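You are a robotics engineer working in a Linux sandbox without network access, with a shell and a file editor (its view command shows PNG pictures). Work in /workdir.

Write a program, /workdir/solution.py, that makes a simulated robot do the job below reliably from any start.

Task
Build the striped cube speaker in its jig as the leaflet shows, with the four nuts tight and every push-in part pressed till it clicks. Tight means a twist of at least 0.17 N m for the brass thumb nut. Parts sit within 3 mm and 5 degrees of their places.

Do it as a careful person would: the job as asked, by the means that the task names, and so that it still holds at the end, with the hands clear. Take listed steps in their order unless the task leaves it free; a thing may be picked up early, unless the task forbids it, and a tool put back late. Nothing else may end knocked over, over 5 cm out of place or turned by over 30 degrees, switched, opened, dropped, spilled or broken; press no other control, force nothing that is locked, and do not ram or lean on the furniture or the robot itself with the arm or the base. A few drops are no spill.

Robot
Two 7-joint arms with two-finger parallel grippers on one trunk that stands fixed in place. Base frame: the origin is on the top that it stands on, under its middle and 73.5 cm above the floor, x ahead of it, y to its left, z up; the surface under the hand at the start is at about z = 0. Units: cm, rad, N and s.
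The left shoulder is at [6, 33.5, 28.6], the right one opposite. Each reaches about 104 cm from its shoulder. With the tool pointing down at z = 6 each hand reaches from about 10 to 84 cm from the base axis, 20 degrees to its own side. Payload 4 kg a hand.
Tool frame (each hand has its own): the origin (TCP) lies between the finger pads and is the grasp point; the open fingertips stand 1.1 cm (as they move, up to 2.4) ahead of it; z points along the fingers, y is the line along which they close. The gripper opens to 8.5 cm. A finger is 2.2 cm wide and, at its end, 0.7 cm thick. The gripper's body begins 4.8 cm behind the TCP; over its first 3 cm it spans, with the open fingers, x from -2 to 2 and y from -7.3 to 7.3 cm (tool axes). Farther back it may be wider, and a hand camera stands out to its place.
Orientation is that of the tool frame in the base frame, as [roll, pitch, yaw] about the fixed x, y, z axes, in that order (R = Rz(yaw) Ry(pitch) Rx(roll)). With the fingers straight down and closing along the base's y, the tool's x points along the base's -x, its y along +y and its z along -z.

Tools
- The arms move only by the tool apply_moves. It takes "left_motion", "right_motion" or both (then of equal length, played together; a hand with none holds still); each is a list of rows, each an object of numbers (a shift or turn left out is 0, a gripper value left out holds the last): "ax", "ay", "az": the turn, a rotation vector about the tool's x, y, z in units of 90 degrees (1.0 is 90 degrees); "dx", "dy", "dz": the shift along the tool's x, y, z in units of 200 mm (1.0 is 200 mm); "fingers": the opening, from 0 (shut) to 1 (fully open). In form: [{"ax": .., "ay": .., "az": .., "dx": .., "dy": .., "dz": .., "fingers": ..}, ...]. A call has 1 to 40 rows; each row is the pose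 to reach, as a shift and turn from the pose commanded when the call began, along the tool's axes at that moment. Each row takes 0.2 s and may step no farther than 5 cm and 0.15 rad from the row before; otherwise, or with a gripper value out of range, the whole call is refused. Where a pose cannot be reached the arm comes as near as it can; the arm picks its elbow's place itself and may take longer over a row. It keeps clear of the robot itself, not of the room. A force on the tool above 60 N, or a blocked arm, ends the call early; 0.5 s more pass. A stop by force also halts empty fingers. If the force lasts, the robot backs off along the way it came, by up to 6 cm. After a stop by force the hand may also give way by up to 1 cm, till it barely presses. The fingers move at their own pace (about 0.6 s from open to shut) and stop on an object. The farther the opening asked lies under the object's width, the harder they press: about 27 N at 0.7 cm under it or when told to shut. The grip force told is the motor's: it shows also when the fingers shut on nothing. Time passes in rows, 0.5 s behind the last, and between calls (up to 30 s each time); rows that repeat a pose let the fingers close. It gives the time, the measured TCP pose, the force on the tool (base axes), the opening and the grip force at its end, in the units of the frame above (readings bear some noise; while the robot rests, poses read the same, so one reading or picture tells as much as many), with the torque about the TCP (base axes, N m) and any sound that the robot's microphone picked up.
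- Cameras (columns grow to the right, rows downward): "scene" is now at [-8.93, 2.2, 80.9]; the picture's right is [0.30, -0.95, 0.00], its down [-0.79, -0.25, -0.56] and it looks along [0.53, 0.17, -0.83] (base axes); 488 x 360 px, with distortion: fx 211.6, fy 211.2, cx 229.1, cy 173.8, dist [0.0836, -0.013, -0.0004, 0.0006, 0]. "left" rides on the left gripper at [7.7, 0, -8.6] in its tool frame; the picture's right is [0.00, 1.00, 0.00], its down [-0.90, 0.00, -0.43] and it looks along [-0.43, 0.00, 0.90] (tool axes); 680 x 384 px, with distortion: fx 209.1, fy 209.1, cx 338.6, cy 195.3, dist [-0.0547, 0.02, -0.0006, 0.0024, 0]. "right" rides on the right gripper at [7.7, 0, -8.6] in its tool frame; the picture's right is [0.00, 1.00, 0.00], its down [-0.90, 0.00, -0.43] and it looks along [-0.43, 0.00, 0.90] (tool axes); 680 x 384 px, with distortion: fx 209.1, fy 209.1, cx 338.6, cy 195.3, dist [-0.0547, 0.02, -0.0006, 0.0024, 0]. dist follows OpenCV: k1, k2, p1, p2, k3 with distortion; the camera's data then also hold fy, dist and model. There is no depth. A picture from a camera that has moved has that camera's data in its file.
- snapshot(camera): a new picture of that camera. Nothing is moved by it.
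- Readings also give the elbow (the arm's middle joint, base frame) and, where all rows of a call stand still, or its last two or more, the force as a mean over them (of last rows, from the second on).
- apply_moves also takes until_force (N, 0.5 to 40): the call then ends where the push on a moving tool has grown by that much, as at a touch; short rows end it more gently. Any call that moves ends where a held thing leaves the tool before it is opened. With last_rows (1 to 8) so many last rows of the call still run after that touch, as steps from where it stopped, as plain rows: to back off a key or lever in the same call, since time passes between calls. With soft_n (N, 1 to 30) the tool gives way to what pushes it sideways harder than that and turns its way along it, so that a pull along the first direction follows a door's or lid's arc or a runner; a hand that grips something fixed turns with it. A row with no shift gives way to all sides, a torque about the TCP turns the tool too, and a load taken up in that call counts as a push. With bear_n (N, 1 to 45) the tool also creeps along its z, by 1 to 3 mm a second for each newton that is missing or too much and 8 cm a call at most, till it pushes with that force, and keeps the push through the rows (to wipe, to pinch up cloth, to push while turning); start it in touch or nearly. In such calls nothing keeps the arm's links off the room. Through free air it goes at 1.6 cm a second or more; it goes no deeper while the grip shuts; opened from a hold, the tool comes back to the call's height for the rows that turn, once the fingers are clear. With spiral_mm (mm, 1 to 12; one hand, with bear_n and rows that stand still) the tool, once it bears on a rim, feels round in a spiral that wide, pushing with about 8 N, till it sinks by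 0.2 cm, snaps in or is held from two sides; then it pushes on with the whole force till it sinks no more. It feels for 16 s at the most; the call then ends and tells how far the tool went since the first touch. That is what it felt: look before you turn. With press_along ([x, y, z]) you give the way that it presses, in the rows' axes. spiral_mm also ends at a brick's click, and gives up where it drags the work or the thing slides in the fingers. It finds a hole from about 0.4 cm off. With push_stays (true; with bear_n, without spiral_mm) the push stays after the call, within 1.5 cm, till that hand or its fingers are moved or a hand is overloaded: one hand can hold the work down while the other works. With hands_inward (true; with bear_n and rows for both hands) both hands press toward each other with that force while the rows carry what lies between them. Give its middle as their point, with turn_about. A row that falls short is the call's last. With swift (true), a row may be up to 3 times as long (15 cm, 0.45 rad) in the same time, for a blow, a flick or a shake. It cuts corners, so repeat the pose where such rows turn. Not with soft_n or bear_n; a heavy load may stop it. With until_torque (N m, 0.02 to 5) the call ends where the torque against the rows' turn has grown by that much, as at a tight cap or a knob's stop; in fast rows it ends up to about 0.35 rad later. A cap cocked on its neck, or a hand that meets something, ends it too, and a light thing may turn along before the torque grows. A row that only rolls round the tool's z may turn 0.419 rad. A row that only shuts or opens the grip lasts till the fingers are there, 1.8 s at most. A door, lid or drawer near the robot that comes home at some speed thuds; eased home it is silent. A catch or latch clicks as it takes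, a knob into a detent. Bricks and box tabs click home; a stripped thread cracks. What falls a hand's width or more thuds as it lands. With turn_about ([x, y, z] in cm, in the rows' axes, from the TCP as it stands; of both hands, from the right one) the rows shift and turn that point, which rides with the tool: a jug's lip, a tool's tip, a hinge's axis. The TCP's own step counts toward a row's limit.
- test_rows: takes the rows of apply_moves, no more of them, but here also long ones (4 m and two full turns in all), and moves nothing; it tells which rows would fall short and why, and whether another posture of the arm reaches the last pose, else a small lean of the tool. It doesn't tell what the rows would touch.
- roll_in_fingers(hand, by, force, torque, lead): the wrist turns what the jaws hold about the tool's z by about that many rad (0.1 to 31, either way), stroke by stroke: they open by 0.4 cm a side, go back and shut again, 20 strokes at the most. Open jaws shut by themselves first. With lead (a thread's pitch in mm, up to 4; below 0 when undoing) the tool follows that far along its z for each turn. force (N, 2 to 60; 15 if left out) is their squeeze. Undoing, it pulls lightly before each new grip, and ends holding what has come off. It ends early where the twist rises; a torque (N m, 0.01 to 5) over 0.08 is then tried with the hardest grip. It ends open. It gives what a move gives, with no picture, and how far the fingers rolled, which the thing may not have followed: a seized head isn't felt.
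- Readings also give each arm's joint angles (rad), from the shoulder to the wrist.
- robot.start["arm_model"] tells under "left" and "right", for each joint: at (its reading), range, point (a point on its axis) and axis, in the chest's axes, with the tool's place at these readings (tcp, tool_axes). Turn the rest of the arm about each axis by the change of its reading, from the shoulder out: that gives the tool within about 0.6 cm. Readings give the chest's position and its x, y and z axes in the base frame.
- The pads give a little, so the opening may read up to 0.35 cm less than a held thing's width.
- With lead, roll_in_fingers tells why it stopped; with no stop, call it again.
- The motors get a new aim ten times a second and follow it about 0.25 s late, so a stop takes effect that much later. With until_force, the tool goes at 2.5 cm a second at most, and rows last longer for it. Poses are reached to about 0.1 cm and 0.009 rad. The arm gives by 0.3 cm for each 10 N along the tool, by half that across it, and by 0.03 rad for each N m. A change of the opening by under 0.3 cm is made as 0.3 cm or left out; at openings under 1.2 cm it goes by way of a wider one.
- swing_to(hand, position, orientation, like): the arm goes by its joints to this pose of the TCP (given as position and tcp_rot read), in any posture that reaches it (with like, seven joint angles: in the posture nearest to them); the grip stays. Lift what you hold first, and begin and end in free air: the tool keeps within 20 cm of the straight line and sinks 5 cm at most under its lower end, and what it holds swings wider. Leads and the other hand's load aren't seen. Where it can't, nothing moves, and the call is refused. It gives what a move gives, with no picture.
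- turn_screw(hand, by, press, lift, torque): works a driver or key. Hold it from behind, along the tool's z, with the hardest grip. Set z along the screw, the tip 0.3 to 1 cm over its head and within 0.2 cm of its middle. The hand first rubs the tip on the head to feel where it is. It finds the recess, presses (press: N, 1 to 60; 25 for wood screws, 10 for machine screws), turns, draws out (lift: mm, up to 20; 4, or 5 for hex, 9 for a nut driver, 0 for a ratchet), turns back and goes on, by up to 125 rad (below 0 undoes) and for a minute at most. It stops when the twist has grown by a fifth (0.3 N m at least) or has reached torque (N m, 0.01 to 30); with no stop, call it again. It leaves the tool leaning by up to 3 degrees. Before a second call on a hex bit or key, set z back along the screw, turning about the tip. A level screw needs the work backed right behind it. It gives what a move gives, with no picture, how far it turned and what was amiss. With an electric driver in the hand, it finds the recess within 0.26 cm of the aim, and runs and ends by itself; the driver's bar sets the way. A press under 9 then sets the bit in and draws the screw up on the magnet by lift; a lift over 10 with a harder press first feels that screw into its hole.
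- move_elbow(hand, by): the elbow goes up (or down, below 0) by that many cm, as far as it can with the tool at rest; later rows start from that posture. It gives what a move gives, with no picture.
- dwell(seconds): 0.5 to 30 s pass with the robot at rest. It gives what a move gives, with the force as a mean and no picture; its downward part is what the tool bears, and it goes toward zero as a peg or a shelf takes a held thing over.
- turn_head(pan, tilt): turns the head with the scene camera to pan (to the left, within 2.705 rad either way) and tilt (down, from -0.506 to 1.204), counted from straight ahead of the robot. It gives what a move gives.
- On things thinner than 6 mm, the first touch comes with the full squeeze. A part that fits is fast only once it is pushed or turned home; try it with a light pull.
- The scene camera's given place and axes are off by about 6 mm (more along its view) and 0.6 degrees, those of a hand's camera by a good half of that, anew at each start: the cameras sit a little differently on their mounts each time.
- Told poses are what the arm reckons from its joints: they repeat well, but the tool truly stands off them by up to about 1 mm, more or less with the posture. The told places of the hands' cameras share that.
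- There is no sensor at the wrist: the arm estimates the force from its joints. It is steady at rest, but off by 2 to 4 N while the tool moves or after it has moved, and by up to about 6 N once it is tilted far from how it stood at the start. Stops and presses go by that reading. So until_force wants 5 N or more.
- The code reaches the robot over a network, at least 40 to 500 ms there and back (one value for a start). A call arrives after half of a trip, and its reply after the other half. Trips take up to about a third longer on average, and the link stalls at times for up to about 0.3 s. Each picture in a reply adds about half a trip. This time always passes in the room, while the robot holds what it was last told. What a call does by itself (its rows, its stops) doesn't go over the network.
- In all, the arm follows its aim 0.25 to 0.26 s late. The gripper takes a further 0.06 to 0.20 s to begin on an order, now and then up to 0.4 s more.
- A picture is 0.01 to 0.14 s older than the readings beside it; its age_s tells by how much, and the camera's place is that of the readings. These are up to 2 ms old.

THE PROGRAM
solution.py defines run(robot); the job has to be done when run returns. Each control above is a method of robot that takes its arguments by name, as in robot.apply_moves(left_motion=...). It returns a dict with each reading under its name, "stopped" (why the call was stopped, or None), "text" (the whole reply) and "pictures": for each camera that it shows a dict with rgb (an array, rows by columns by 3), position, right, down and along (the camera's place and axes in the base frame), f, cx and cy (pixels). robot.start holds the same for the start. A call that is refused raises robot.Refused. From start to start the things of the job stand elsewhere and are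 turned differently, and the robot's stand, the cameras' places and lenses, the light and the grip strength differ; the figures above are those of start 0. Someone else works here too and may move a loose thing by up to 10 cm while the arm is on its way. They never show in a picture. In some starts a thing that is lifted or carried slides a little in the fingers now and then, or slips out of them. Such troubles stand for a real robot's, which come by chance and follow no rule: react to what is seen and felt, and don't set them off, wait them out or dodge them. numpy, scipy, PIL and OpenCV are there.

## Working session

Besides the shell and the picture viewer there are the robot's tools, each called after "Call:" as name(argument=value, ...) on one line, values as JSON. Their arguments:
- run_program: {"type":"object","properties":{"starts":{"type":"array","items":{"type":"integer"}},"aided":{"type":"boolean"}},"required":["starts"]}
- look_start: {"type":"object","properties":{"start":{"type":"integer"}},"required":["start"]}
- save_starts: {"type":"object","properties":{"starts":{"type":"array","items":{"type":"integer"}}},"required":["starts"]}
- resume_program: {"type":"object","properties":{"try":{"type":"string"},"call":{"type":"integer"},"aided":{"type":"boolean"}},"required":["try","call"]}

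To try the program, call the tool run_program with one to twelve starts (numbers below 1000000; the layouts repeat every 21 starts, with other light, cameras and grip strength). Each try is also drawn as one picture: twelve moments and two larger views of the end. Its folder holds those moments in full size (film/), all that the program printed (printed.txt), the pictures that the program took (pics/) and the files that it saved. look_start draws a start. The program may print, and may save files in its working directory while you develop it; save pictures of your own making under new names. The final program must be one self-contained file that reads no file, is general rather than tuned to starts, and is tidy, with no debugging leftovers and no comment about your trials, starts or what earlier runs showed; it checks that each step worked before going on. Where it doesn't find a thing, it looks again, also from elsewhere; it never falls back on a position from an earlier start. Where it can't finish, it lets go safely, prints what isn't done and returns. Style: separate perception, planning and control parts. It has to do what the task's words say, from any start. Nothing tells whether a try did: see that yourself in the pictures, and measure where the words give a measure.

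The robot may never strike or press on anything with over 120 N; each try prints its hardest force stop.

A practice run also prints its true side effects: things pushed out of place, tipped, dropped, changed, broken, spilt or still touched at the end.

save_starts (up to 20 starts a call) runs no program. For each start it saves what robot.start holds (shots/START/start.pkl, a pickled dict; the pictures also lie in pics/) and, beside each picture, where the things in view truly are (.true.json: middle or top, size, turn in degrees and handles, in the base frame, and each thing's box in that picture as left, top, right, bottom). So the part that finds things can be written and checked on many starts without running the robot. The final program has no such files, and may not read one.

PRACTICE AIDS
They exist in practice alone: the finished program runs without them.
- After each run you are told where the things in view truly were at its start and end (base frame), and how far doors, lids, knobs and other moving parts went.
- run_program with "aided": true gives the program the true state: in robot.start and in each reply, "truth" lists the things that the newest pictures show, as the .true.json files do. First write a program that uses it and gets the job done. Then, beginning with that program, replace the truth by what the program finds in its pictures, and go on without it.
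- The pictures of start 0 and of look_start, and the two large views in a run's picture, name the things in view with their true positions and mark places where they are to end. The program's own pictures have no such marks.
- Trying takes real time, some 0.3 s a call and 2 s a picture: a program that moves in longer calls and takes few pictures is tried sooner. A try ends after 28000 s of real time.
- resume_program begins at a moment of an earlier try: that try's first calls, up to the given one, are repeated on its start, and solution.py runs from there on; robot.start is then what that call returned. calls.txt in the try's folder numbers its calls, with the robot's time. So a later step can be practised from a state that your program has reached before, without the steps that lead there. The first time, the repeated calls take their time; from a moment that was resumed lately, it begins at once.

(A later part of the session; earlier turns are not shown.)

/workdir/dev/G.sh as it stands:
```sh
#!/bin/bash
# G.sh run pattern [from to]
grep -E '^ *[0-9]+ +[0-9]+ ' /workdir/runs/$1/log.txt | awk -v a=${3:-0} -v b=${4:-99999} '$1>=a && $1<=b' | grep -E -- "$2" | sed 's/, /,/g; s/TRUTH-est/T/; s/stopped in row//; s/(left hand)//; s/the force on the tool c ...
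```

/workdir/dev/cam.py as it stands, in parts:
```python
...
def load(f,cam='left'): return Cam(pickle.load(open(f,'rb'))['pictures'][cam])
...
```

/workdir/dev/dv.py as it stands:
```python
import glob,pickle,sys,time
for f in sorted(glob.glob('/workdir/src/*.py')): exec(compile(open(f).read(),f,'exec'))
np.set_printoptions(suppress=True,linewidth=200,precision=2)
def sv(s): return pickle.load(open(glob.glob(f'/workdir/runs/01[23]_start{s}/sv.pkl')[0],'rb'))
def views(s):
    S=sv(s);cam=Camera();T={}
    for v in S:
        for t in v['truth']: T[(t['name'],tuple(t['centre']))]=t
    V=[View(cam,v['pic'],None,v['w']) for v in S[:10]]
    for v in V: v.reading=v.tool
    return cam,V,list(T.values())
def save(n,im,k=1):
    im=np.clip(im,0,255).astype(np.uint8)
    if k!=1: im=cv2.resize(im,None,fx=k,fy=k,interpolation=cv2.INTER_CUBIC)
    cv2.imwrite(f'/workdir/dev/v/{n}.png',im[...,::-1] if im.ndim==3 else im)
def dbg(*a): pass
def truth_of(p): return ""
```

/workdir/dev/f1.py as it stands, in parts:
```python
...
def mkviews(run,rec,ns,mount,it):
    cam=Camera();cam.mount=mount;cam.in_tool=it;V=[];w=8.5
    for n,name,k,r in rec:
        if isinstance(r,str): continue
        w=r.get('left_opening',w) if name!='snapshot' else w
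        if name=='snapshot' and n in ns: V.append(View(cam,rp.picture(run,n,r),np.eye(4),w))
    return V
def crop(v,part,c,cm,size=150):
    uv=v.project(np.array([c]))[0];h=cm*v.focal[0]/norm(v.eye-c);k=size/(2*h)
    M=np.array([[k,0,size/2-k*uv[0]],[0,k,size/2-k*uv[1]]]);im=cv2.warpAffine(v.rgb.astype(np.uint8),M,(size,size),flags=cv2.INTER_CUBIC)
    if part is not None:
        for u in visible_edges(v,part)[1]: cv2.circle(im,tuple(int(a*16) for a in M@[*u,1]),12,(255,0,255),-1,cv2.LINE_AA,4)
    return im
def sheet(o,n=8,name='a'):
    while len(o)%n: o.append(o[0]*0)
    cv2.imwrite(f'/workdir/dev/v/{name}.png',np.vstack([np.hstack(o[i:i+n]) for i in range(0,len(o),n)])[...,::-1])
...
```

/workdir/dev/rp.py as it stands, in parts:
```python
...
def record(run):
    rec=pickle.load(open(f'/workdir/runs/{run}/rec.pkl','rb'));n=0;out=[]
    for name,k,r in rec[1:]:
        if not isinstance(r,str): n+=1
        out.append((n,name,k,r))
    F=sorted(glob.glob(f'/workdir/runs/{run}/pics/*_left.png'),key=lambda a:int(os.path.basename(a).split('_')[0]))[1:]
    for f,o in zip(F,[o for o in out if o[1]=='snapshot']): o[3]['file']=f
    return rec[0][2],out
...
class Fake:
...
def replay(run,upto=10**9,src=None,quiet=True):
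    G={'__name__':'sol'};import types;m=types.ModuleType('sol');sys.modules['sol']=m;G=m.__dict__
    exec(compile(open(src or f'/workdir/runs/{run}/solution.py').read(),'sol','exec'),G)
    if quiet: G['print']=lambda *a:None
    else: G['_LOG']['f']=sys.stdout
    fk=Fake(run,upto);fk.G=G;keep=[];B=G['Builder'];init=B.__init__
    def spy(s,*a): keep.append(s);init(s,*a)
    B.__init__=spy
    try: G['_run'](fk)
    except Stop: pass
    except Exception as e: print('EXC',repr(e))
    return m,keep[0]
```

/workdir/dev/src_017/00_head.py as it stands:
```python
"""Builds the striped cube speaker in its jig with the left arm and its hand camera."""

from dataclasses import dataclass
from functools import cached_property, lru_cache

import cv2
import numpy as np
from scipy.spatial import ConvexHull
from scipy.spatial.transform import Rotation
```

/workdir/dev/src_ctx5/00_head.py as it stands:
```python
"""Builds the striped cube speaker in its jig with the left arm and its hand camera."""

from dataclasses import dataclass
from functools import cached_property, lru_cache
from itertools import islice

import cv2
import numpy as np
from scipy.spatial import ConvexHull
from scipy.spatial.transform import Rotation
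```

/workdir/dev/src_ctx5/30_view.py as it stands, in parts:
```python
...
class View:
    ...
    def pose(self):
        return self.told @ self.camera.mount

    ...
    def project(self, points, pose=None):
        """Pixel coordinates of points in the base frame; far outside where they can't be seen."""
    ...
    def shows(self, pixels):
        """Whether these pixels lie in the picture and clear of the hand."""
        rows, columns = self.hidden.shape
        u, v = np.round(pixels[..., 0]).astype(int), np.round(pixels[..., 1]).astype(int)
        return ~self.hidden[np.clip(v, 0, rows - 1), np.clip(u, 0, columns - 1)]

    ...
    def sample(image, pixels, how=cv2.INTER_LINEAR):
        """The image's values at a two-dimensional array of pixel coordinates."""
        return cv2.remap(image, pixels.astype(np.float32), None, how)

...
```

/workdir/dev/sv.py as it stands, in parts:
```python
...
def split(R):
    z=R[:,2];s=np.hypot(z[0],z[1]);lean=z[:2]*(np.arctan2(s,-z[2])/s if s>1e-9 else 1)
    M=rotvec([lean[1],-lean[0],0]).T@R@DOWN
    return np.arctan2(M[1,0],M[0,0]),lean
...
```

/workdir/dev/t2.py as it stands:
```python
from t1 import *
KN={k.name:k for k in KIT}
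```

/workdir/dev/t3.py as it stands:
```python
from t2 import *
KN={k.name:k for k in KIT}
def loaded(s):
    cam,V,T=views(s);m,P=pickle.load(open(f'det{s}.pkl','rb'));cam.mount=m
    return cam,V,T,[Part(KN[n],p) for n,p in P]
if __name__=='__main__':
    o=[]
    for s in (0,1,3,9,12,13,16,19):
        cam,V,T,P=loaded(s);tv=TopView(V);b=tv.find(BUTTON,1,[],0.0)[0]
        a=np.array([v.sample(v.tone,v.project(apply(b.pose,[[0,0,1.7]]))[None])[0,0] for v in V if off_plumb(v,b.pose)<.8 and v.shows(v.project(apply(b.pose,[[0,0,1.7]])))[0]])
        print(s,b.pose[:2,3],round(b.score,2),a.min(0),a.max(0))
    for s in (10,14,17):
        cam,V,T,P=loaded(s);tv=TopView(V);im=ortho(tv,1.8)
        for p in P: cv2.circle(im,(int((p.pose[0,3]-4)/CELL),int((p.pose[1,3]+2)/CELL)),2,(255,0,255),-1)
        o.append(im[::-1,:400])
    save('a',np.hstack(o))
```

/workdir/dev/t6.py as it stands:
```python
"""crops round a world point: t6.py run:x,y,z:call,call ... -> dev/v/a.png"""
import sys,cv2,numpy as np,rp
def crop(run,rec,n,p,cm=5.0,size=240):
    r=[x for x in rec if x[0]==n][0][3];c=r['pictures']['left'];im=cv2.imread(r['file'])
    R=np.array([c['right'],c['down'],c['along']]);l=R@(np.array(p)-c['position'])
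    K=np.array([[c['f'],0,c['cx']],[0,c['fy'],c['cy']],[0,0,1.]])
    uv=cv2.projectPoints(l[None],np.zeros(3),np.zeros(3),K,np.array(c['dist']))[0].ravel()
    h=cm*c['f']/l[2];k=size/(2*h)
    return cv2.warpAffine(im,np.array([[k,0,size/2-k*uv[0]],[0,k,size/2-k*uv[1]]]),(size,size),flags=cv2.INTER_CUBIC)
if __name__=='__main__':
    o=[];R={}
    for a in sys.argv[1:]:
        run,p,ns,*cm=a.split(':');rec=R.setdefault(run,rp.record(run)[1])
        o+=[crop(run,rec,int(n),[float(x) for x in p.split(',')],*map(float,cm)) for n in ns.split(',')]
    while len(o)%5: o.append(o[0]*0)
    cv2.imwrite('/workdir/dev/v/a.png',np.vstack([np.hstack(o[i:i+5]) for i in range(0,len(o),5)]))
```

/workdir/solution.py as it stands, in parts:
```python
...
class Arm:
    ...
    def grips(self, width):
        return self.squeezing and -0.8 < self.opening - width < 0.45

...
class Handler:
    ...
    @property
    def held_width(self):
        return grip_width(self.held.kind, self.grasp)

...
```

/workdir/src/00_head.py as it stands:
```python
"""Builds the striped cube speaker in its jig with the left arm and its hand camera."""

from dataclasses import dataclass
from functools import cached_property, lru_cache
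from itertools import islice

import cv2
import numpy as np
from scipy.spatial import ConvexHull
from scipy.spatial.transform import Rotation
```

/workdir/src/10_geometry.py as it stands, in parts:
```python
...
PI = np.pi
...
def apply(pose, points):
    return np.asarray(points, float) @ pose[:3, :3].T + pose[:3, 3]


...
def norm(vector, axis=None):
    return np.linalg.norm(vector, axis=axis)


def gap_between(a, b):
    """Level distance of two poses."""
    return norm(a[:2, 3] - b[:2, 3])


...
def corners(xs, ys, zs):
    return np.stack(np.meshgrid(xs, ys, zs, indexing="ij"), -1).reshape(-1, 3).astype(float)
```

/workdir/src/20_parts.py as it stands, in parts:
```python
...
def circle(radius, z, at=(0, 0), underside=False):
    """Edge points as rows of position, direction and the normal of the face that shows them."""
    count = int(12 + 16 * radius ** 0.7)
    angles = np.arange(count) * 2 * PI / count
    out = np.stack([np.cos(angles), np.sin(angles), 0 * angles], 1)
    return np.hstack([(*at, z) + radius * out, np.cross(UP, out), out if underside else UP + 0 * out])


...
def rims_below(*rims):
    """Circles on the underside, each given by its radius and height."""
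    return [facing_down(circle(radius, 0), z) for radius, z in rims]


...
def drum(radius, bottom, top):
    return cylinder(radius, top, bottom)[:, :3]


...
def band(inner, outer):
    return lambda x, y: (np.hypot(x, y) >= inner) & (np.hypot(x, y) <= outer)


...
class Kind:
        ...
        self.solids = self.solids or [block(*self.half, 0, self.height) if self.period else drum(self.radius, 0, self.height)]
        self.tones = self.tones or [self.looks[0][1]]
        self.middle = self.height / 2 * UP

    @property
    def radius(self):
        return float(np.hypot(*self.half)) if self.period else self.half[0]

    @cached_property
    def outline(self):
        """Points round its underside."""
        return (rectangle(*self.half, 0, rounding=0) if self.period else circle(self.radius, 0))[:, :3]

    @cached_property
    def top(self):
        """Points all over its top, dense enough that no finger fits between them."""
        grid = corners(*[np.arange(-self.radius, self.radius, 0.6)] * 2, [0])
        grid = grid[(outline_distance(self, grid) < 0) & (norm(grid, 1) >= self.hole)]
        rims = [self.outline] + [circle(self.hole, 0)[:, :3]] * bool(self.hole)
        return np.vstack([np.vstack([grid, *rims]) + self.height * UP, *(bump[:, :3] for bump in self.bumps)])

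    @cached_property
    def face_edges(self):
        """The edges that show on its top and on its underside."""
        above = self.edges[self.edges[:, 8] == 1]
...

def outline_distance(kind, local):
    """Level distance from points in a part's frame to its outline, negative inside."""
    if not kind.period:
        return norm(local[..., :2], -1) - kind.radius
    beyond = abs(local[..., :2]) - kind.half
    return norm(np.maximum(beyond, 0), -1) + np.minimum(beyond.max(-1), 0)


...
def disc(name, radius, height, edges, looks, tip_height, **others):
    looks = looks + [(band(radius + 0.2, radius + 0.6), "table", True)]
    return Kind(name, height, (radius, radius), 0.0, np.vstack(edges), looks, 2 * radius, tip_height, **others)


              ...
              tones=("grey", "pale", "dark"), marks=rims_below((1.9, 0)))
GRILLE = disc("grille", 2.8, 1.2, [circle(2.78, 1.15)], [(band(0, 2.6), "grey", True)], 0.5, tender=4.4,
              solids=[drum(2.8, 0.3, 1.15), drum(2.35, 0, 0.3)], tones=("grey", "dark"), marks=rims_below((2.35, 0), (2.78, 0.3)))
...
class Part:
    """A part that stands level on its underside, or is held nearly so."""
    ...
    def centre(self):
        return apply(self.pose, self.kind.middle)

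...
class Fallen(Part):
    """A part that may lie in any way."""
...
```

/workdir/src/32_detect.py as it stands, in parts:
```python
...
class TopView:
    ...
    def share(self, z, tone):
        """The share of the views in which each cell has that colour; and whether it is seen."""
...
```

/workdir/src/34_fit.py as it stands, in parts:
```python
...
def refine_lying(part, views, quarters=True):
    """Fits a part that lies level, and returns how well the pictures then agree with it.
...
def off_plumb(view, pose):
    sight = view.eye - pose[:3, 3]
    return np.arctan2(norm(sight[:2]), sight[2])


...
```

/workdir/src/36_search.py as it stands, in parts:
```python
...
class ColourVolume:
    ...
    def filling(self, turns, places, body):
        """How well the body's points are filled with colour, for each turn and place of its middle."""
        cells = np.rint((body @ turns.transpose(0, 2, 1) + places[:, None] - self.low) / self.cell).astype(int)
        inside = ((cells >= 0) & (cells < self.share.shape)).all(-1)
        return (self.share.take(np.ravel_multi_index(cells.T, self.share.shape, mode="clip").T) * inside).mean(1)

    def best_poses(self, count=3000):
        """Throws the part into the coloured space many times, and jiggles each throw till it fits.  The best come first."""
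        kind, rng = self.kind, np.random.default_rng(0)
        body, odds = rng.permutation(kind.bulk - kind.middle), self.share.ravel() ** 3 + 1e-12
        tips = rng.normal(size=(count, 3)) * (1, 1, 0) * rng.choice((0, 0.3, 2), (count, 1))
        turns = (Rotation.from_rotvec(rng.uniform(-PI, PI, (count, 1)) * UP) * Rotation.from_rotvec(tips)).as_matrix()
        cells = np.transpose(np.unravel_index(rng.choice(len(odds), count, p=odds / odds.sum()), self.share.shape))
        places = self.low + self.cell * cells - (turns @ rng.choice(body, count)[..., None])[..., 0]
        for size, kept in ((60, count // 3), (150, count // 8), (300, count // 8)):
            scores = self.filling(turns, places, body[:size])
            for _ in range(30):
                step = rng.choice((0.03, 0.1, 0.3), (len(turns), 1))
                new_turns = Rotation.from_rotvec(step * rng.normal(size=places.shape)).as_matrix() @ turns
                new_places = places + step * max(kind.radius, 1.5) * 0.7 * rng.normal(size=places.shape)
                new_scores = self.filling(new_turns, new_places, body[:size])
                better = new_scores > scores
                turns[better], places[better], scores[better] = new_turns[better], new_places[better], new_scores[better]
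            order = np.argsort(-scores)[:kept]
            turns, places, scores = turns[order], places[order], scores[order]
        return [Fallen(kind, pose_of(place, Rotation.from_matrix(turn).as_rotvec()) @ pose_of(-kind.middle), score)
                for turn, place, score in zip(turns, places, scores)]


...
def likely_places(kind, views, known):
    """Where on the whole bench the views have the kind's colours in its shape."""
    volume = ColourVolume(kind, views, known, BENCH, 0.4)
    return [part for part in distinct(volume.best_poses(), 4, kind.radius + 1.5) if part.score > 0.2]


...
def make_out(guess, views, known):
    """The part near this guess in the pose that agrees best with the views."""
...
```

View /workdir/dev/v/a.png

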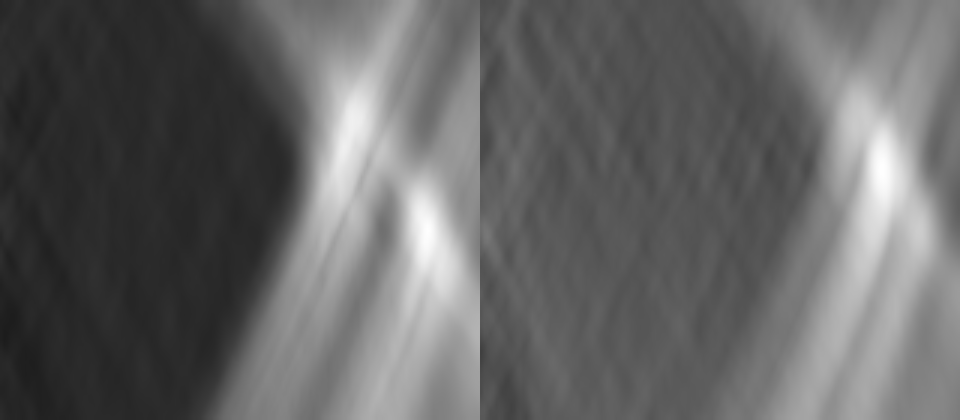

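```bash
cd /workdir/dev && for r in 017_start23 017_start25 017_start27; do W=120 ./G.sh $r 'take (grille|tweeter|knob|button|cone|felt)'; done; W=200 ./G.sh 020_start12 'TURN grille|take grille'
```

```text
 89 202 take felt damper off [-0.01,0.02,-0.04] agree 0.745 0.000 w 2.320 T [0.06,0.07,-0.0] yaw 179.0 tilt 0
 100 220 take felt damper off [0.0,0.03,-0.02] agree 0.771 0.000 w 2.320 T [0.08,0.11,-0.0] yaw 179.0 tilt 0
 79 171 take felt damper off [-0.02,0.01,0.07] agree 0.723 0.000 w 2.350 T [-0.0,-0.06,-0.0] yaw 159.0 tilt 1
 240 453 take cone driver off [-0.05,0.05,0.06] agree 0.929 0.000 w 5.610 T [-0.12,0.06,0.0] yaw 156.0 tilt 0
 561 1249 take button off [0.01,0.02,-0.04] agree 0.682 0.000 w 1.610 
 580 1283 take knob off [-0.01,0.04,0.03] agree 1.000 0.000 w 2.000 
 591 1298 take knob off [-0.02,0.05,-0.01] agree 1.000 0.000 w 2.000 
 614 1335 take knob off [-0.02,0.03,-0.06] agree 1.000 0.000 w 1.960 
 625 1351 take knob off [-0.03,0.05,0.0] agree 1.000 0.000 w 1.960 
 645 1385 take tweeter off [0.01,0.04,-0.03] agree 0.963 0.000 w 1.850 T [-0.04,0.02,0.0] yaw -177.0 tilt 0
 656 1400 take tweeter off [-0.02,0.06,-0.02] agree 0.724 0.000 w 1.850 T [-0.07,0.06,0.0] yaw -176.0 tilt 0
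 677 1432 take grille off [-0.04,0.01,-0.02] agree 0.618 0.063 w 5.810 
 73 159 take felt damper off [-0.16,0.02,0.01] agree 0.688 0.000 w 2.350 T [-0.01,0.12,-0.0] yaw 179.0 tilt 1
 84 173 take felt damper off [-0.05,0.02,0.03] agree 0.787 0.000 w 2.400 T [-0.02,0.06,-0.0] yaw 179.0 tilt 0
 265 455 take cone driver off [-0.02,0.05,0.01] agree 0.907 0.000 w 5.610 T [-0.11,0.07,0.0] yaw 152.0 tilt 0
 598 1234 take button off [0.07,0.06,-0.03] agree 0.682 0.000 w 1.610 
 617 1267 take knob off [-0.03,0.07,0.06] agree 1.000 0.000 w 2.000 
 628 1280 take knob off [-0.06,0.06,0.0] agree 1.000 0.000 w 2.000 
 647 1313 take knob off [-0.11,0.07,0.07] agree 1.000 0.000 w 2.000 
 658 1327 take knob off [-0.09,0.05,-0.08] agree 1.000 0.000 w 2.000 
 683 1364 take tweeter off [-0.13,0.06,0.0] agree 0.833 0.000 w 1.870 T [0.09,0.08,-0.0] yaw -179.0 tilt 0
 694 1379 take tweeter off [-0.03,0.06,0.02] agree 0.821 0.000 w 1.850 T [-0.03,0.1,0.0] yaw -178.0 tilt 0
 717 1411 take grille off [0.01,0.08,-0.01] agree 0.382 0.000 w 5.760 
 361 751 TURN grille 56 > 34 (np.int64(1),np.float64(1.1384077732419165e-16)) w 5.600 [51.4,26.0,2.8]
 367 761 take grille off [-0.06,-0.02,-0.07] agree 0.500 0.002 w 5.770 
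 383 795 TURN grille 34 > 34 (np.int64(0),np.float64(0.08876004907994904)) w 5.600 [52.0,25.77,2.18]
 405 835 TURN grille 56 > 34 (array(1),np.float64(8.036806134021327e-16)) w 5.600 [52.6,26.0,2.8]
 428 884 TURN grille 34 > 34 (array(0),np.float64(0.08876004907994904)) w 5.600 [52.0,26.23,1.07]
```

```bash
cd /workdir/dev && cat > f3.py <<'E'
"""f3.py kind: edge strength of level circles (r,z), over the survey data"""
from t3 import *
from scipy.ndimage import maximum_filter
k=KN[sys.argv[1]];ang=np.arange(72)*PI/36;u=np.c_[np.cos(ang),np.sin(ang),0*ang];rs=np.arange(.1,k.radius+.6,.02);zs=np.arange(-.4,k.height+1,.04);M=np.zeros((len(zs),len(rs)));N=0
for s in range(20):
    cam,V,T,P=loaded(s)
    for b in P:
      if b.kind is k:
        for v in V:
            if off_plumb(v,b.pose)>.9 or not v.shows(v.project(apply(b.pose,k.outline))).all(): continue
            N+=1
            for i,z in enumerate(zs):
                Q=np.array([*b.pose[:2,3],z])+rs[:,None,None]*u
                s=norm(v.sample(v.rgb,v.project(Q+.06*u))-v.sample(v.rgb,v.project(Q-.06*u)),2);M[i]+=(s/(s+15)).mean(1)
M/=N;pk=np.argwhere((M==maximum_filter(M,7))&(M>.25));print(N,[np.round((rs[j],zs[i],M[i,j]),2).tolist() for i,j in pk])
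save('a',cv2.resize((M[::-1]-M.min())/np.ptp(M)*255,None,fx=3,fy=6))
E
python f3.py grille; python t6.py 020_start12:51.4,26,2.9:377,379,381,383:3.4 020_start12:52.6,26,2.9:422:3.4 2>&1 | tail -1;  ./G.sh 020_start12 '.' 372 384 | cut -c1-60
```

```text
153 [[3.3, 0.12, 0.34], [2.96, 0.6, 0.46], [2.8, 1.12, 0.54], [0.34, 1.24, 0.25], [2.44, 1.24, 0.42]]
 372 772 # apply 1 [53.75,25.97,3.95] w 6.790 F [-0.4,0.1,0.
 373 774 # apply 4 [54.77,25.95,5.42] w 6.790 F [0.0,0.9,-0.
 374 778 # apply 21 [50.9,27.62,13.62] w 6.790 F [0.6,0.6,-0
 375 781 # apply 10 [49.91,28.17,13.59] w 6.790 F [0.5,0.5,-
 376 782 # apply 1 [49.91,28.16,13.6] w 8.500 F [0.5,0.5,-0.
 378 786 # apply 16 [53.52,28.59,13.56] w 8.500 F [-0.9,0.5,
 380 790 # apply 17 [54.84,25.2,13.67] w 8.500 F [-1.1,1.0,-
 382 795 # apply 17 [52.04,23.01,13.6] w 8.500 F [-0.3,0.7,-
 383 795 LIES grille [52.0,26.0,2.8] 90 []
 383 795 TURN grille 34 > 34 (np.int64(0),np.float64(0.08876
 384 800 # apply 21 [47.67,26.01,9.23] w 6.590 F [-1.2,0.6,-
```

```bash
cd /workdir && python - <<'E'
p='src/20_parts.py';s=open(p).read()
a=s.index('GRILLE = ');b=s.index('NUT = ')
s=s[:a]+'''GRILLE = disc("grille", 2.9, 1.2, [circle(2.8, 1.12), circle(2.44, 1.22), circle(2.92, 0.42, underside=True)],
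              [(band(0, 2.6), "grey", True)], 0.5, tender=4.4, clarity=0.4,
              solids=[np.vstack([drum(2.9, 0.4, 1.0), drum(2.44, 1.0, 1.28)]), drum(2.4, 0, 0.4)], tones=("grey", "dark"),
              marks=rims_below((2.4, 0), (2.9, 0.42)))
'''+s[b:]
open(p,'w').write(s)
E
cd dev; python f1.py 020_start12 grille; cat > f4.py <<'E'
from t3 import *
k=KN[sys.argv[1]];o=[]
for s in range(20):
    cam,V,T,P=loaded(s)
    for b in P:
        if b.kind is k: p=Part(k,b.pose);o.append((refine_lying(p,V),gap_between(p.pose,b.pose)))
print(np.array(o).T)
E
python f4.py grille
```

```text
383 grille tilt 90/90 ang 1  low 0.00 sc 70 rival 48 @180 agr 0.61 3s
405 grille tilt 180/180 ang 0  low 0.00 sc 120 rival 73 @178 agr 0.82 3s
428 grille tilt 90/90 ang 0  low 0.00 sc 89 rival 61 @179 agr 0.66 3s
451 grille tilt 0/0 ang 0  low 0.00 sc 70 rival 39 @176 agr 0.65 3s
[[0.76 0.82 0.75 0.77 0.77 0.74 0.77 0.8  0.74 0.73 0.81 0.76 0.7  0.69 0.77 0.71 0.78 0.74 0.79 0.81]
 [0.01 0.01 0.   0.04 0.02 0.04 0.01 0.   0.01 0.02 0.02 0.03 0.06 0.06 0.03 0.06 0.02 0.1  0.01 0.01]]
```

```bash
cd /workdir && sed -i 's/tender=4.4, clarity=0.4,/tender=4.4,/' src/20_parts.py && cd dev && cat > f5.py <<'E'
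"""f5.py run...: cache of after-drop cases (known parts, picture calls, truth)"""
import rp,pickle,re,sys,subprocess,numpy as np
out=[]
for run in sys.argv[1:]:
    L=open(f'/workdir/runs/{run}/log.txt').read().splitlines();rec=rp.record(run)[1]
    ev=[(int(l.split()[0]),l) for l in L if ' SETBACK ' in l and 'slipped' in l]
    if not ev: continue
    m={'__name__':'sol'};import types;mod=types.ModuleType('sol');sys.modules['sol']=mod;G=mod.__dict__
    exec(compile(open(f'/workdir/runs/{run}/solution.py').read(),'sol','exec'),G);G['print']=lambda *a:None
    B=G['Builder'];rc=B.recover
    def recover(s,step=None):
        if s.held and not s.arm.grips(getattr(s,'held_width',s.held.kind.width)):
            n=G['_LOG']['n'];ns=[]
            for x in rec:
                if x[0]>n and x[1]=='snapshot': ns.append(x[0])
            k=s.held.kind.name;nm=G['_NM'].get(k,k);T=[t for x in rec if x[0] in ns[:13] for t in x[3].get('truth',[]) if t['name']==nm]
            out.append(dict(run=run,n=n,kind=k,ns=ns[:13],known=[(p.kind.name,p.pose.copy()) for p in s.scene.built+s.scene.loose],mount=s.scene.camera.mount,it=s.scene.camera.in_tool,T=T,lost=s.held_pose));print(run,n,k,flush=True)
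        return rc(s,step)
    B.recover=recover;fk=rp.Fake(run,ev[-1][0]+2);fk.G=G
    try: G['_run'](fk)
    except rp.Stop: pass
    except Exception as e: print('EXC',repr(e))
pickle.dump(out,open(f'cases_{sys.argv[1]}.pkl','wb'))
E
(python f5.py 018_start0 018_start3 017_start23 017_start25 017_start27 & python f5.py 018_start10 018_start13 017_start28 017_start29 017_start38; wait) 2>&1 | tail -40
```

```text
EXC KeyError('pictures')
EXC KeyError('pictures')
EXC KeyError('pictures')
EXC KeyError('pictures')
```

```bash
cd /workdir/dev && grep -h SETBACK ../runs/017*/log.txt ../runs/016*/log.txt | cut -c1-130 | head -30; sed -i "s/ and 'slipped' in l\]/ and ('slipped' in l or 'left the tool' in l)]/; s#fk.G=G\$#fk.G=G;import cv2;fk.start['pictures']={'scene':{'rgb':cv2.imread(f'/workdir/runs/{run}/pics/000_scene.png')}}#" f5.py; ls ../runs/018_start0/pics | head -4; (python f5.py 018_start0 018_start3 017_start23 017_start25 017_start27 & python f5.py 018_start10 018_start13 017_start28 017_start29 017_start38; wait) 2>&1 | tail -40
```

```text
  36    104 SETBACK amplifier the fingers didn't close on it
 223    449 SETBACK walnut ring a move ended 20.4 cm short; stopped in row 10 (left hand): the held thing left the tool; the comma
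 237    477 SETBACK walnut ring a move ended 0.8 cm short; stopped in row 15 (left hand): the held thing left the tool; the comman
 273    563 SETBACK walnut ring it wasn't found
 304    638 SETBACK walnut ring it wasn't found
 335    713 SETBACK walnut ring it wasn't found
 366    789 SETBACK walnut ring it wasn't found
 397    863 SETBACK walnut ring it wasn't found
 428    939 SETBACK walnut ring it wasn't found
 488   1002 SETBACK thumb nut a move ended 27.1 cm short; stopped in row 7 (left hand): the held thing left the tool; the commande
 126    255 SETBACK birch ring a move ended 0.1 cm short; stopped in row 3 (left hand): the held thing left the tool; the commande
 168    342 SETBACK birch ring a move ended 13.8 cm short; stopped in row 5 (left hand): the held thing left the tool; the command
 658   1514 SETBACK tweeter it doesn't sit in the fingers as it should
 701   1601 SETBACK grille it slipped out of the fingers
 732   1668 SETBACK grille it wasn't found
 763   1736 SETBACK grille it wasn't found
 794   1806 SETBACK grille it wasn't found
 825   1874 SETBACK grille it wasn't found
 856   1943 SETBACK grille it wasn't found
 887   2011 SETBACK grille it wasn't found
 292    522 SETBACK thumb nut it slipped out of the fingers
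  82    176 SETBACK felt damper it doesn't sit in the fingers as it should
  98    202 SETBACK felt damper it doesn't sit in the fingers as it should
 663   1616 SETBACK grille it slipped out of the fingers
 693   1682 SETBACK grille it wasn't found
 724   1753 SETBACK grille it wasn't found
 755   1824 SETBACK grille it wasn't found
 786   1894 SETBACK grille it wasn't found
 817   1965 SETBACK grille it wasn't found
 848   2036 SETBACK grille it wasn't found
000_left.json
000_left.png
000_right.json
000_right.png
018_start0 41 amplifier
018_start10 41 amplifier
018_start0 69 battery
018_start10 68 battery
018_start0 142 felt damper
018_start10 128 felt damper
018_start0 198 port tube
018_start13 40 amplifier
018_start13 85 battery
018_start3 41 amplifier
018_start13 122 felt damper
018_start13 144 port tube
018_start3 68 battery
018_start3 139 felt damper
018_start3 214 port tube
018_start3 371 cone driver
018_start3 425 thumb nut
018_start3 476 thumb nut
018_start3 551 thumb nut
018_start3 624 thumb nut
018_start3 669 button
017_start38 126 birch ring
017_start38 168 birch ring
017_start23 223 walnut ring
017_start23 237 walnut ring
017_start27 488 thumb nut
```

```bash
cd /workdir/dev && cat > f6.py <<'E'
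"""f6.py [kinds]: search stage 1 on the cached drop cases"""
from f1 import *
C=[c for f in sorted(glob.glob('cases_*.pkl')) for c in pickle.load(open(f,'rb'))];o=[]
for c in C:
    if sys.argv[1:] and not any(c['kind'].startswith(a) for a in sys.argv[1:]): continue
    rec=rp.record(c['run'])[1];V=mkviews(c['run'],rec,c['ns'],c['mount'],c['it']);K=[Part(KN[a],p) for a,p in c['known']];k=KN[c['kind']]
    far=all(norm(v.eye-w.eye)>3 for v,w in zip(V[2:],V[3:]))
    T=[t for t in c['T'] if all(norm(p.centre-t['centre'])>.6 for p in K if p.kind is k)][:1];s=''
    for W in [V[:2]]+[V]*far:
        t0=time.time();G=likely_places(k,W,K);s+=f' |{len(W)}v {time.time()-t0:.0f}s '+' '.join(f"{g.score:.2f}@{norm(g.centre-T[0]['centre']):.1f}" if T else f'{g.score:.2f}{g.centre.round()}' for g in G)
    print(c['run'][2:],c['n'],k.name[:6],T and (T[0]['centre'],T[0]['tilt']),s,flush=True)
E
python f6.py amp bat felt port > o1.txt & python f6.py cone thumb button birch walnut > o2.txt; wait; cat o1.txt o2.txt
```

```text
8_start0 41 amplif ([55.7, 14.9, 2.7], 0)  |2v 1s 1.00@11.2
8_start0 69 batter ([58.7, 11.8, 2.5], 90)  |2v 1s 1.00@0.2 |13v 2s 1.00@0.2
8_start0 142 felt d ([48.1, 23.9, 1.4], 90)  |2v 1s 1.00@14.1 1.00@21.5 1.00@21.3 1.00@0.7 |13v 2s 1.00@37.8 1.00@42.2 1.00@41.1 1.00@38.3
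8_start0 198 port t ([45.3, 18.2, 0.9], 90)  |2v 1s 1.00@2.6 1.00@1.5 1.00@0.6 0.99@3.8 |13v 2s 0.99@0.1 0.91@42.7
8_start3 41 amplif ([67.3, 12.6, 2.7], 0)  |2v 1s 1.00@14.6
8_start3 68 batter ([64.4, 12.0, 2.2], 66)  |2v 1s 1.00@0.7 0.94@2.7 |13v 2s 0.91@0.8 0.83@2.4
8_start3 139 felt d ([41.1, 20.3, 2.1], 64)  |2v 1s 0.99@0.4 0.95@2.3 |13v 2s 1.00@34.5 1.00@31.5 1.00@36.6 1.00@33.5
8_start3 214 port t ([51.1, 19.0, 2.4], 0)  |2v 1s 0.84@0.2
8_start10 41 amplif ([42.1, 19.1, 1.1], 180)  |2v 1s 1.00@20.0
8_start10 68 batter ([65.6, 13.4, 0.9], 90)  |2v 1s 0.95@0.4 0.88@2.0 |13v 2s 0.92@0.1
8_start10 128 felt d []  |2v 1s 1.00[32. 16.  2.] 1.00[61. 25.  6.] |4v 1s 1.00[18. 10.  4.] 1.00[37. 21. 12.] 1.00[28. 19.  1.] 1.00[26. 21.  3.]
8_start13 40 amplif ([42.2, 24.7, 1.1], 0)  |2v 1s 1.00@21.7 0.91@0.8 0.84@10.3 0.83@14.9
8_start13 85 batter ([48.3, 18.9, 1.1], 0)  |2v 1s 1.00@0.2 0.99@1.8
8_start13 122 felt d ([62.0, 14.4, 3.6], 0)  |2v 1s 1.00@11.8 0.99@11.3
8_start13 144 port t ([61.7, 7.6, 2.5], 90)  |2v 1s 1.00@0.2 1.00@1.2 1.00@1.9 0.99@1.3 |13v 2s 1.00@0.2
8_start3 371 cone d ([66.5, 27.5, 1.8], 0)  |2v 2s 0.98@0.7
8_start3 425 thumb  ([64.3, 20.3, 1.2], 90)  |2v 1s 0.45@17.6 0.41@17.5 0.40@13.0 0.38@16.1 |13v 2s 0.99@30.1 0.99@0.2
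8_start3 476 thumb  ([52.8, 28.2, 0.7], 0)  |2v 1s 1.00@15.4 1.00@14.0 0.97@0.3
8_start3 551 thumb  ([54.2, 23.0, 0.7], 0)  |2v 1s 1.00@10.4 0.99@0.7
8_start3 624 thumb  ([64.3, 20.3, 1.2], 90)  |2v 1s 0.39@12.7 0.30@12.9 0.25@29.3 0.25@29.4 |13v 2s 1.00@29.5 1.00@28.4 0.99@0.4
8_start3 669 button []  |2v 1s 0.24[66. 31.  1.] 0.23[66. 29.  4.] |8v 1s 0.59[66. 31.  1.]
7_start23 223 walnut ([78.1, 18.8, 1.0], 0)  |2v 1s 0.93@0.5 |13v 2s 0.63@27.3 0.60@24.9 0.55@30.5 0.55@56.1
7_start23 237 walnut ([58.1, 12.2, 13.8], 0)  |2v 1s 0.69@9.9 0.63@0.4 0.59@4.7 0.54@11.1 |13v 2s 0.80@0.8 0.57@9.9 0.57@7.0 0.49@39.2
7_start27 488 thumb  ([40.8, 24.1, 0.7], 0)  |2v 1s 1.00@0.3
7_start38 126 birch  ([53.2, 12.1, 2.6], 0)  |2v 1s 0.88@0.4
7_start38 168 birch  ([50.8, 12.2, 2.5], 0)  |2v 1s 0.91@0.7 0.59@5.3 0.55@5.0
```

```bash
cd /workdir && python - <<'E'
p='src/20_parts.py';s=open(p).read()
s=s.replace('''

def outline_distance''','''
    @cached_property
    def halo(self):
        """Points all round it, a little way off."""
        grid = corners(*[np.arange(-half - 1.2, half + 1.3, 0.3) for half in (*self.half, self.height / 2)]) + self.middle
        return grid[abs(KDTree(self.bulk).query(grid)[0] - 1.0) < 0.2]


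def outline_distance''')
open(p,'w').write(s)
p='src/00_head.py';s=open(p).read()
s=s.replace("from scipy.spatial import ConvexHull","from scipy.ndimage import uniform_filter\nfrom scipy.spatial import ConvexHull, KDTree")
open(p,'w').write(s)
p='src/36_search.py';s=open(p).read()
s=s.replace('''        body, odds = rng.permutation(kind.bulk - kind.middle), self.share.ravel() ** 3 + 1e-12
''','''        body, halo = rng.permutation(kind.bulk - kind.middle), rng.permutation(kind.halo - kind.middle)
        odds = np.maximum(self.share - uniform_filter(self.share, int(6 / self.cell)), 1e-4).ravel() ** 3

        def merit(turns, places, size):
            return self.filling(turns, places, body[:size]) - self.filling(turns, places, halo[:size])

''')
s=s.replace("scores = self.filling(turns, places, body[:size])","scores = merit(turns, places, size)").replace("new_scores = self.filling(new_turns, new_places, body[:size])","new_scores = merit(new_turns, new_places, size)")
open(p,'w').write(s)
E
cd dev; python f6.py amp bat felt port > o1.txt & python f6.py cone thumb button birch walnut > o2.txt; wait; cat o1.txt o2.txt
```

```text
8_start0 41 amplif ([55.7, 14.9, 2.7], 0)  |2v 1s 0.87@0.3 0.75@11.7 0.69@11.5
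8_start0 69 batter ([58.7, 11.8, 2.5], 90)  |2v 1s 0.92@0.2 |13v 2s 0.92@0.5
8_start0 142 felt d ([48.1, 23.9, 1.4], 90)  |2v 1s 0.86@0.3 0.84@12.3 0.79@14.0 0.75@0.8 |13v 2s 0.84@0.1 0.72@12.3 0.71@14.7 0.70@47.9
8_start0 198 port t ([45.3, 18.2, 0.9], 90)  |2v 1s 0.89@0.1 0.83@1.8 0.83@1.8 0.80@4.1 |13v 2s 0.90@0.2 0.75@42.9 0.67@1.0 0.61@43.3
8_start3 41 amplif ([67.3, 12.6, 2.7], 0)  |2v 1s 0.83@0.9 0.76@21.2 0.75@14.8 0.62@14.3
8_start3 68 batter ([64.4, 12.0, 2.2], 66)  |2v 1s 0.93@0.9 |13v 2s 0.86@0.9
8_start3 139 felt d ([41.1, 20.3, 2.1], 64)  |2v 1s 0.82@0.7 0.75@2.5 |13v 2s 0.75@0.4 0.72@27.5 0.62@22.0 0.61@21.2
8_start3 214 port t ([51.1, 19.0, 2.4], 0)  |2v 1s 0.79@0.3
8_start10 41 amplif ([42.1, 19.1, 1.1], 180)  |2v 1s 0.70@21.6 0.66@11.6 0.63@20.8 0.59@4.7
8_start10 68 batter ([65.6, 13.4, 0.9], 90)  |2v 1s 0.85@0.3 0.67@2.1 |13v 2s 0.86@0.1
8_start10 128 felt d []  |2v 1s 0.76[62. 15.  3.] 0.72[61. 26.  5.] 0.70[61. 15.  4.] 0.67[30. 17.  1.] |4v 2s 0.82[66.  3. 11.] 0.76[62. 15.  3.] 0.72[65.  3. 14.] 0.71[65.  6. 18.]
8_start13 40 amplif ([42.2, 24.7, 1.1], 0)  |2v 1s 0.79@0.4 0.72@22.1 0.72@10.2 0.59@14.9
8_start13 85 batter ([48.3, 18.9, 1.1], 0)  |2v 1s 0.90@0.2
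8_start13 122 felt d ([62.0, 14.4, 3.6], 0)  |2v 1s 0.81@0.2 0.71@11.6 0.70@11.6 0.63@2.7
8_start13 144 port t ([61.7, 7.6, 2.5], 90)  |2v 1s 0.84@0.3 0.79@1.4 0.78@2.1 0.75@0.8 |13v 2s 0.86@0.2 0.68@1.3
8_start3 371 cone d ([66.5, 27.5, 1.8], 0)  |2v 3s 0.76@6.9 0.75@0.2 0.72@3.7 0.57@21.9
8_start3 425 thumb  ([64.3, 20.3, 1.2], 90)  |2v 1s 0.37@16.6 0.36@17.5 0.32@18.3 0.29@13.1 |13v 2s 0.90@0.2 0.79@23.9 0.71@30.4 0.71@29.1
8_start3 476 thumb  ([52.8, 28.2, 0.7], 0)  |2v 1s 0.92@14.1 0.88@0.3 0.88@9.8
8_start3 551 thumb  ([54.2, 23.0, 0.7], 0)  |2v 1s 0.93@10.5 0.90@0.3
8_start3 624 thumb  ([64.3, 20.3, 1.2], 90)  |2v 1s 0.31@12.6 0.23@13.3 0.22@0.5 0.21@19.7 |13v 2s 0.91@0.2 0.71@28.8 0.70@30.5 0.61@32.1
8_start3 669 button []  |2v 1s 0.22[66. 31.  1.] 0.21[66. 29.  4.] |8v 2s 0.57[66. 31.  1.]
7_start23 223 walnut ([78.1, 18.8, 1.0], 0)  |2v 1s 0.81@0.2 0.34@6.6 0.32@3.0 0.28@6.5 |13v 2s 0.42@25.1 0.34@27.2 0.30@26.9 0.30@59.1
7_start23 237 walnut ([58.1, 12.2, 13.8], 0)  |2v 1s 0.40@0.7 0.33@7.6 0.31@2.8 0.26@14.4 |13v 2s 0.55@0.5 0.32@39.5 0.30@5.3 0.26@11.5
7_start27 488 thumb  ([40.8, 24.1, 0.7], 0)  |2v 1s 0.89@0.2
7_start38 126 birch  ([53.2, 12.1, 2.6], 0)  |2v 2s 0.71@0.4 0.28@4.8 0.28@1.9 0.22@8.0
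7_start38 168 birch  ([50.8, 12.2, 2.5], 0)  |2v 1s 0.74@0.6 0.31@6.1 0.29@3.1 0.28@5.9
```

```bash
cd /workdir/dev && cat > f7.py <<'E'
from f1 import *
C=[c for f in sorted(glob.glob('cases_*.pkl')) for c in pickle.load(open(f,'rb'))];o=[]
for run,n,p in (('018_start10',41,(42.1,19.1,1.5)),('018_start3',669,(66,31,.8)),('018_start0',41,(55.7,14.9,2.7)),('018_start3',425,(64.3,20.3,1.2))):
    c=[c for c in C if c['run']==run and c['n']==n][0];V=mkviews(run,rp.record(run)[1],c['ns'][:4],c['mount'],c['it'])
    for v in V:
        o.append(crop(v,None,np.array(p),4))
        if n==41 and run[-2:]=='10': print(v.sample(v.tone,v.project(np.array([[42.1,19.1,2.2]]))[None])[0,0])
sheet(o)
E
python f7.py
```

```text
[-1.61  0.25 -0.06]
[ 0.69 -0.07 -0.02]
[ 0.18 -0.46 -0.22]
[ 0.53 -0.17 -0.08]
```

View /workdir/dev/v/a.png

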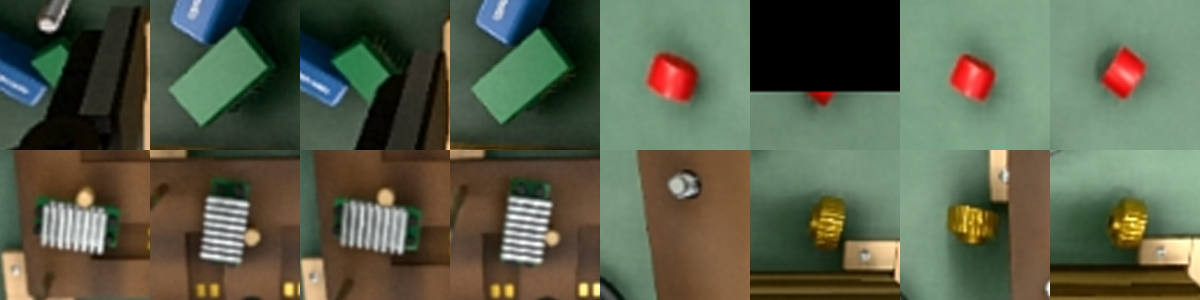

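```bash
cd /workdir/dev && python - <<'E'
from f1 import *
run='020_start12';rec=rp.record(run)[1];o=[]
for n,name,pose,T,known,mount,it,cnt in pickle.load(open(f'/workdir/runs/{run}/tip.pkl','rb')):
    if n in (138,182):
        V=mkviews(run,rec,[x[0] for x in rec if x[1]=='snapshot' and x[0]<=n][-cnt:],mount,it);g=Fallen(KN[name],pose);print(pose[:3,2])
        b=make_out(g,V,[])[0];o+=[np.clip(crop(v,None,b.centre,1.3,240)*1.5,0,255).astype(np.uint8) for v in V]
sheet(o,4)
print(min(p[1,3] for s in range(20) for n,p in pickle.load(open(f'det{s}.pkl','rb'))[1]))
E
```

```text
[0.87 0.5  0.  ]
[-0.87 -0.5  -0.  ]
8.509078043749556
```

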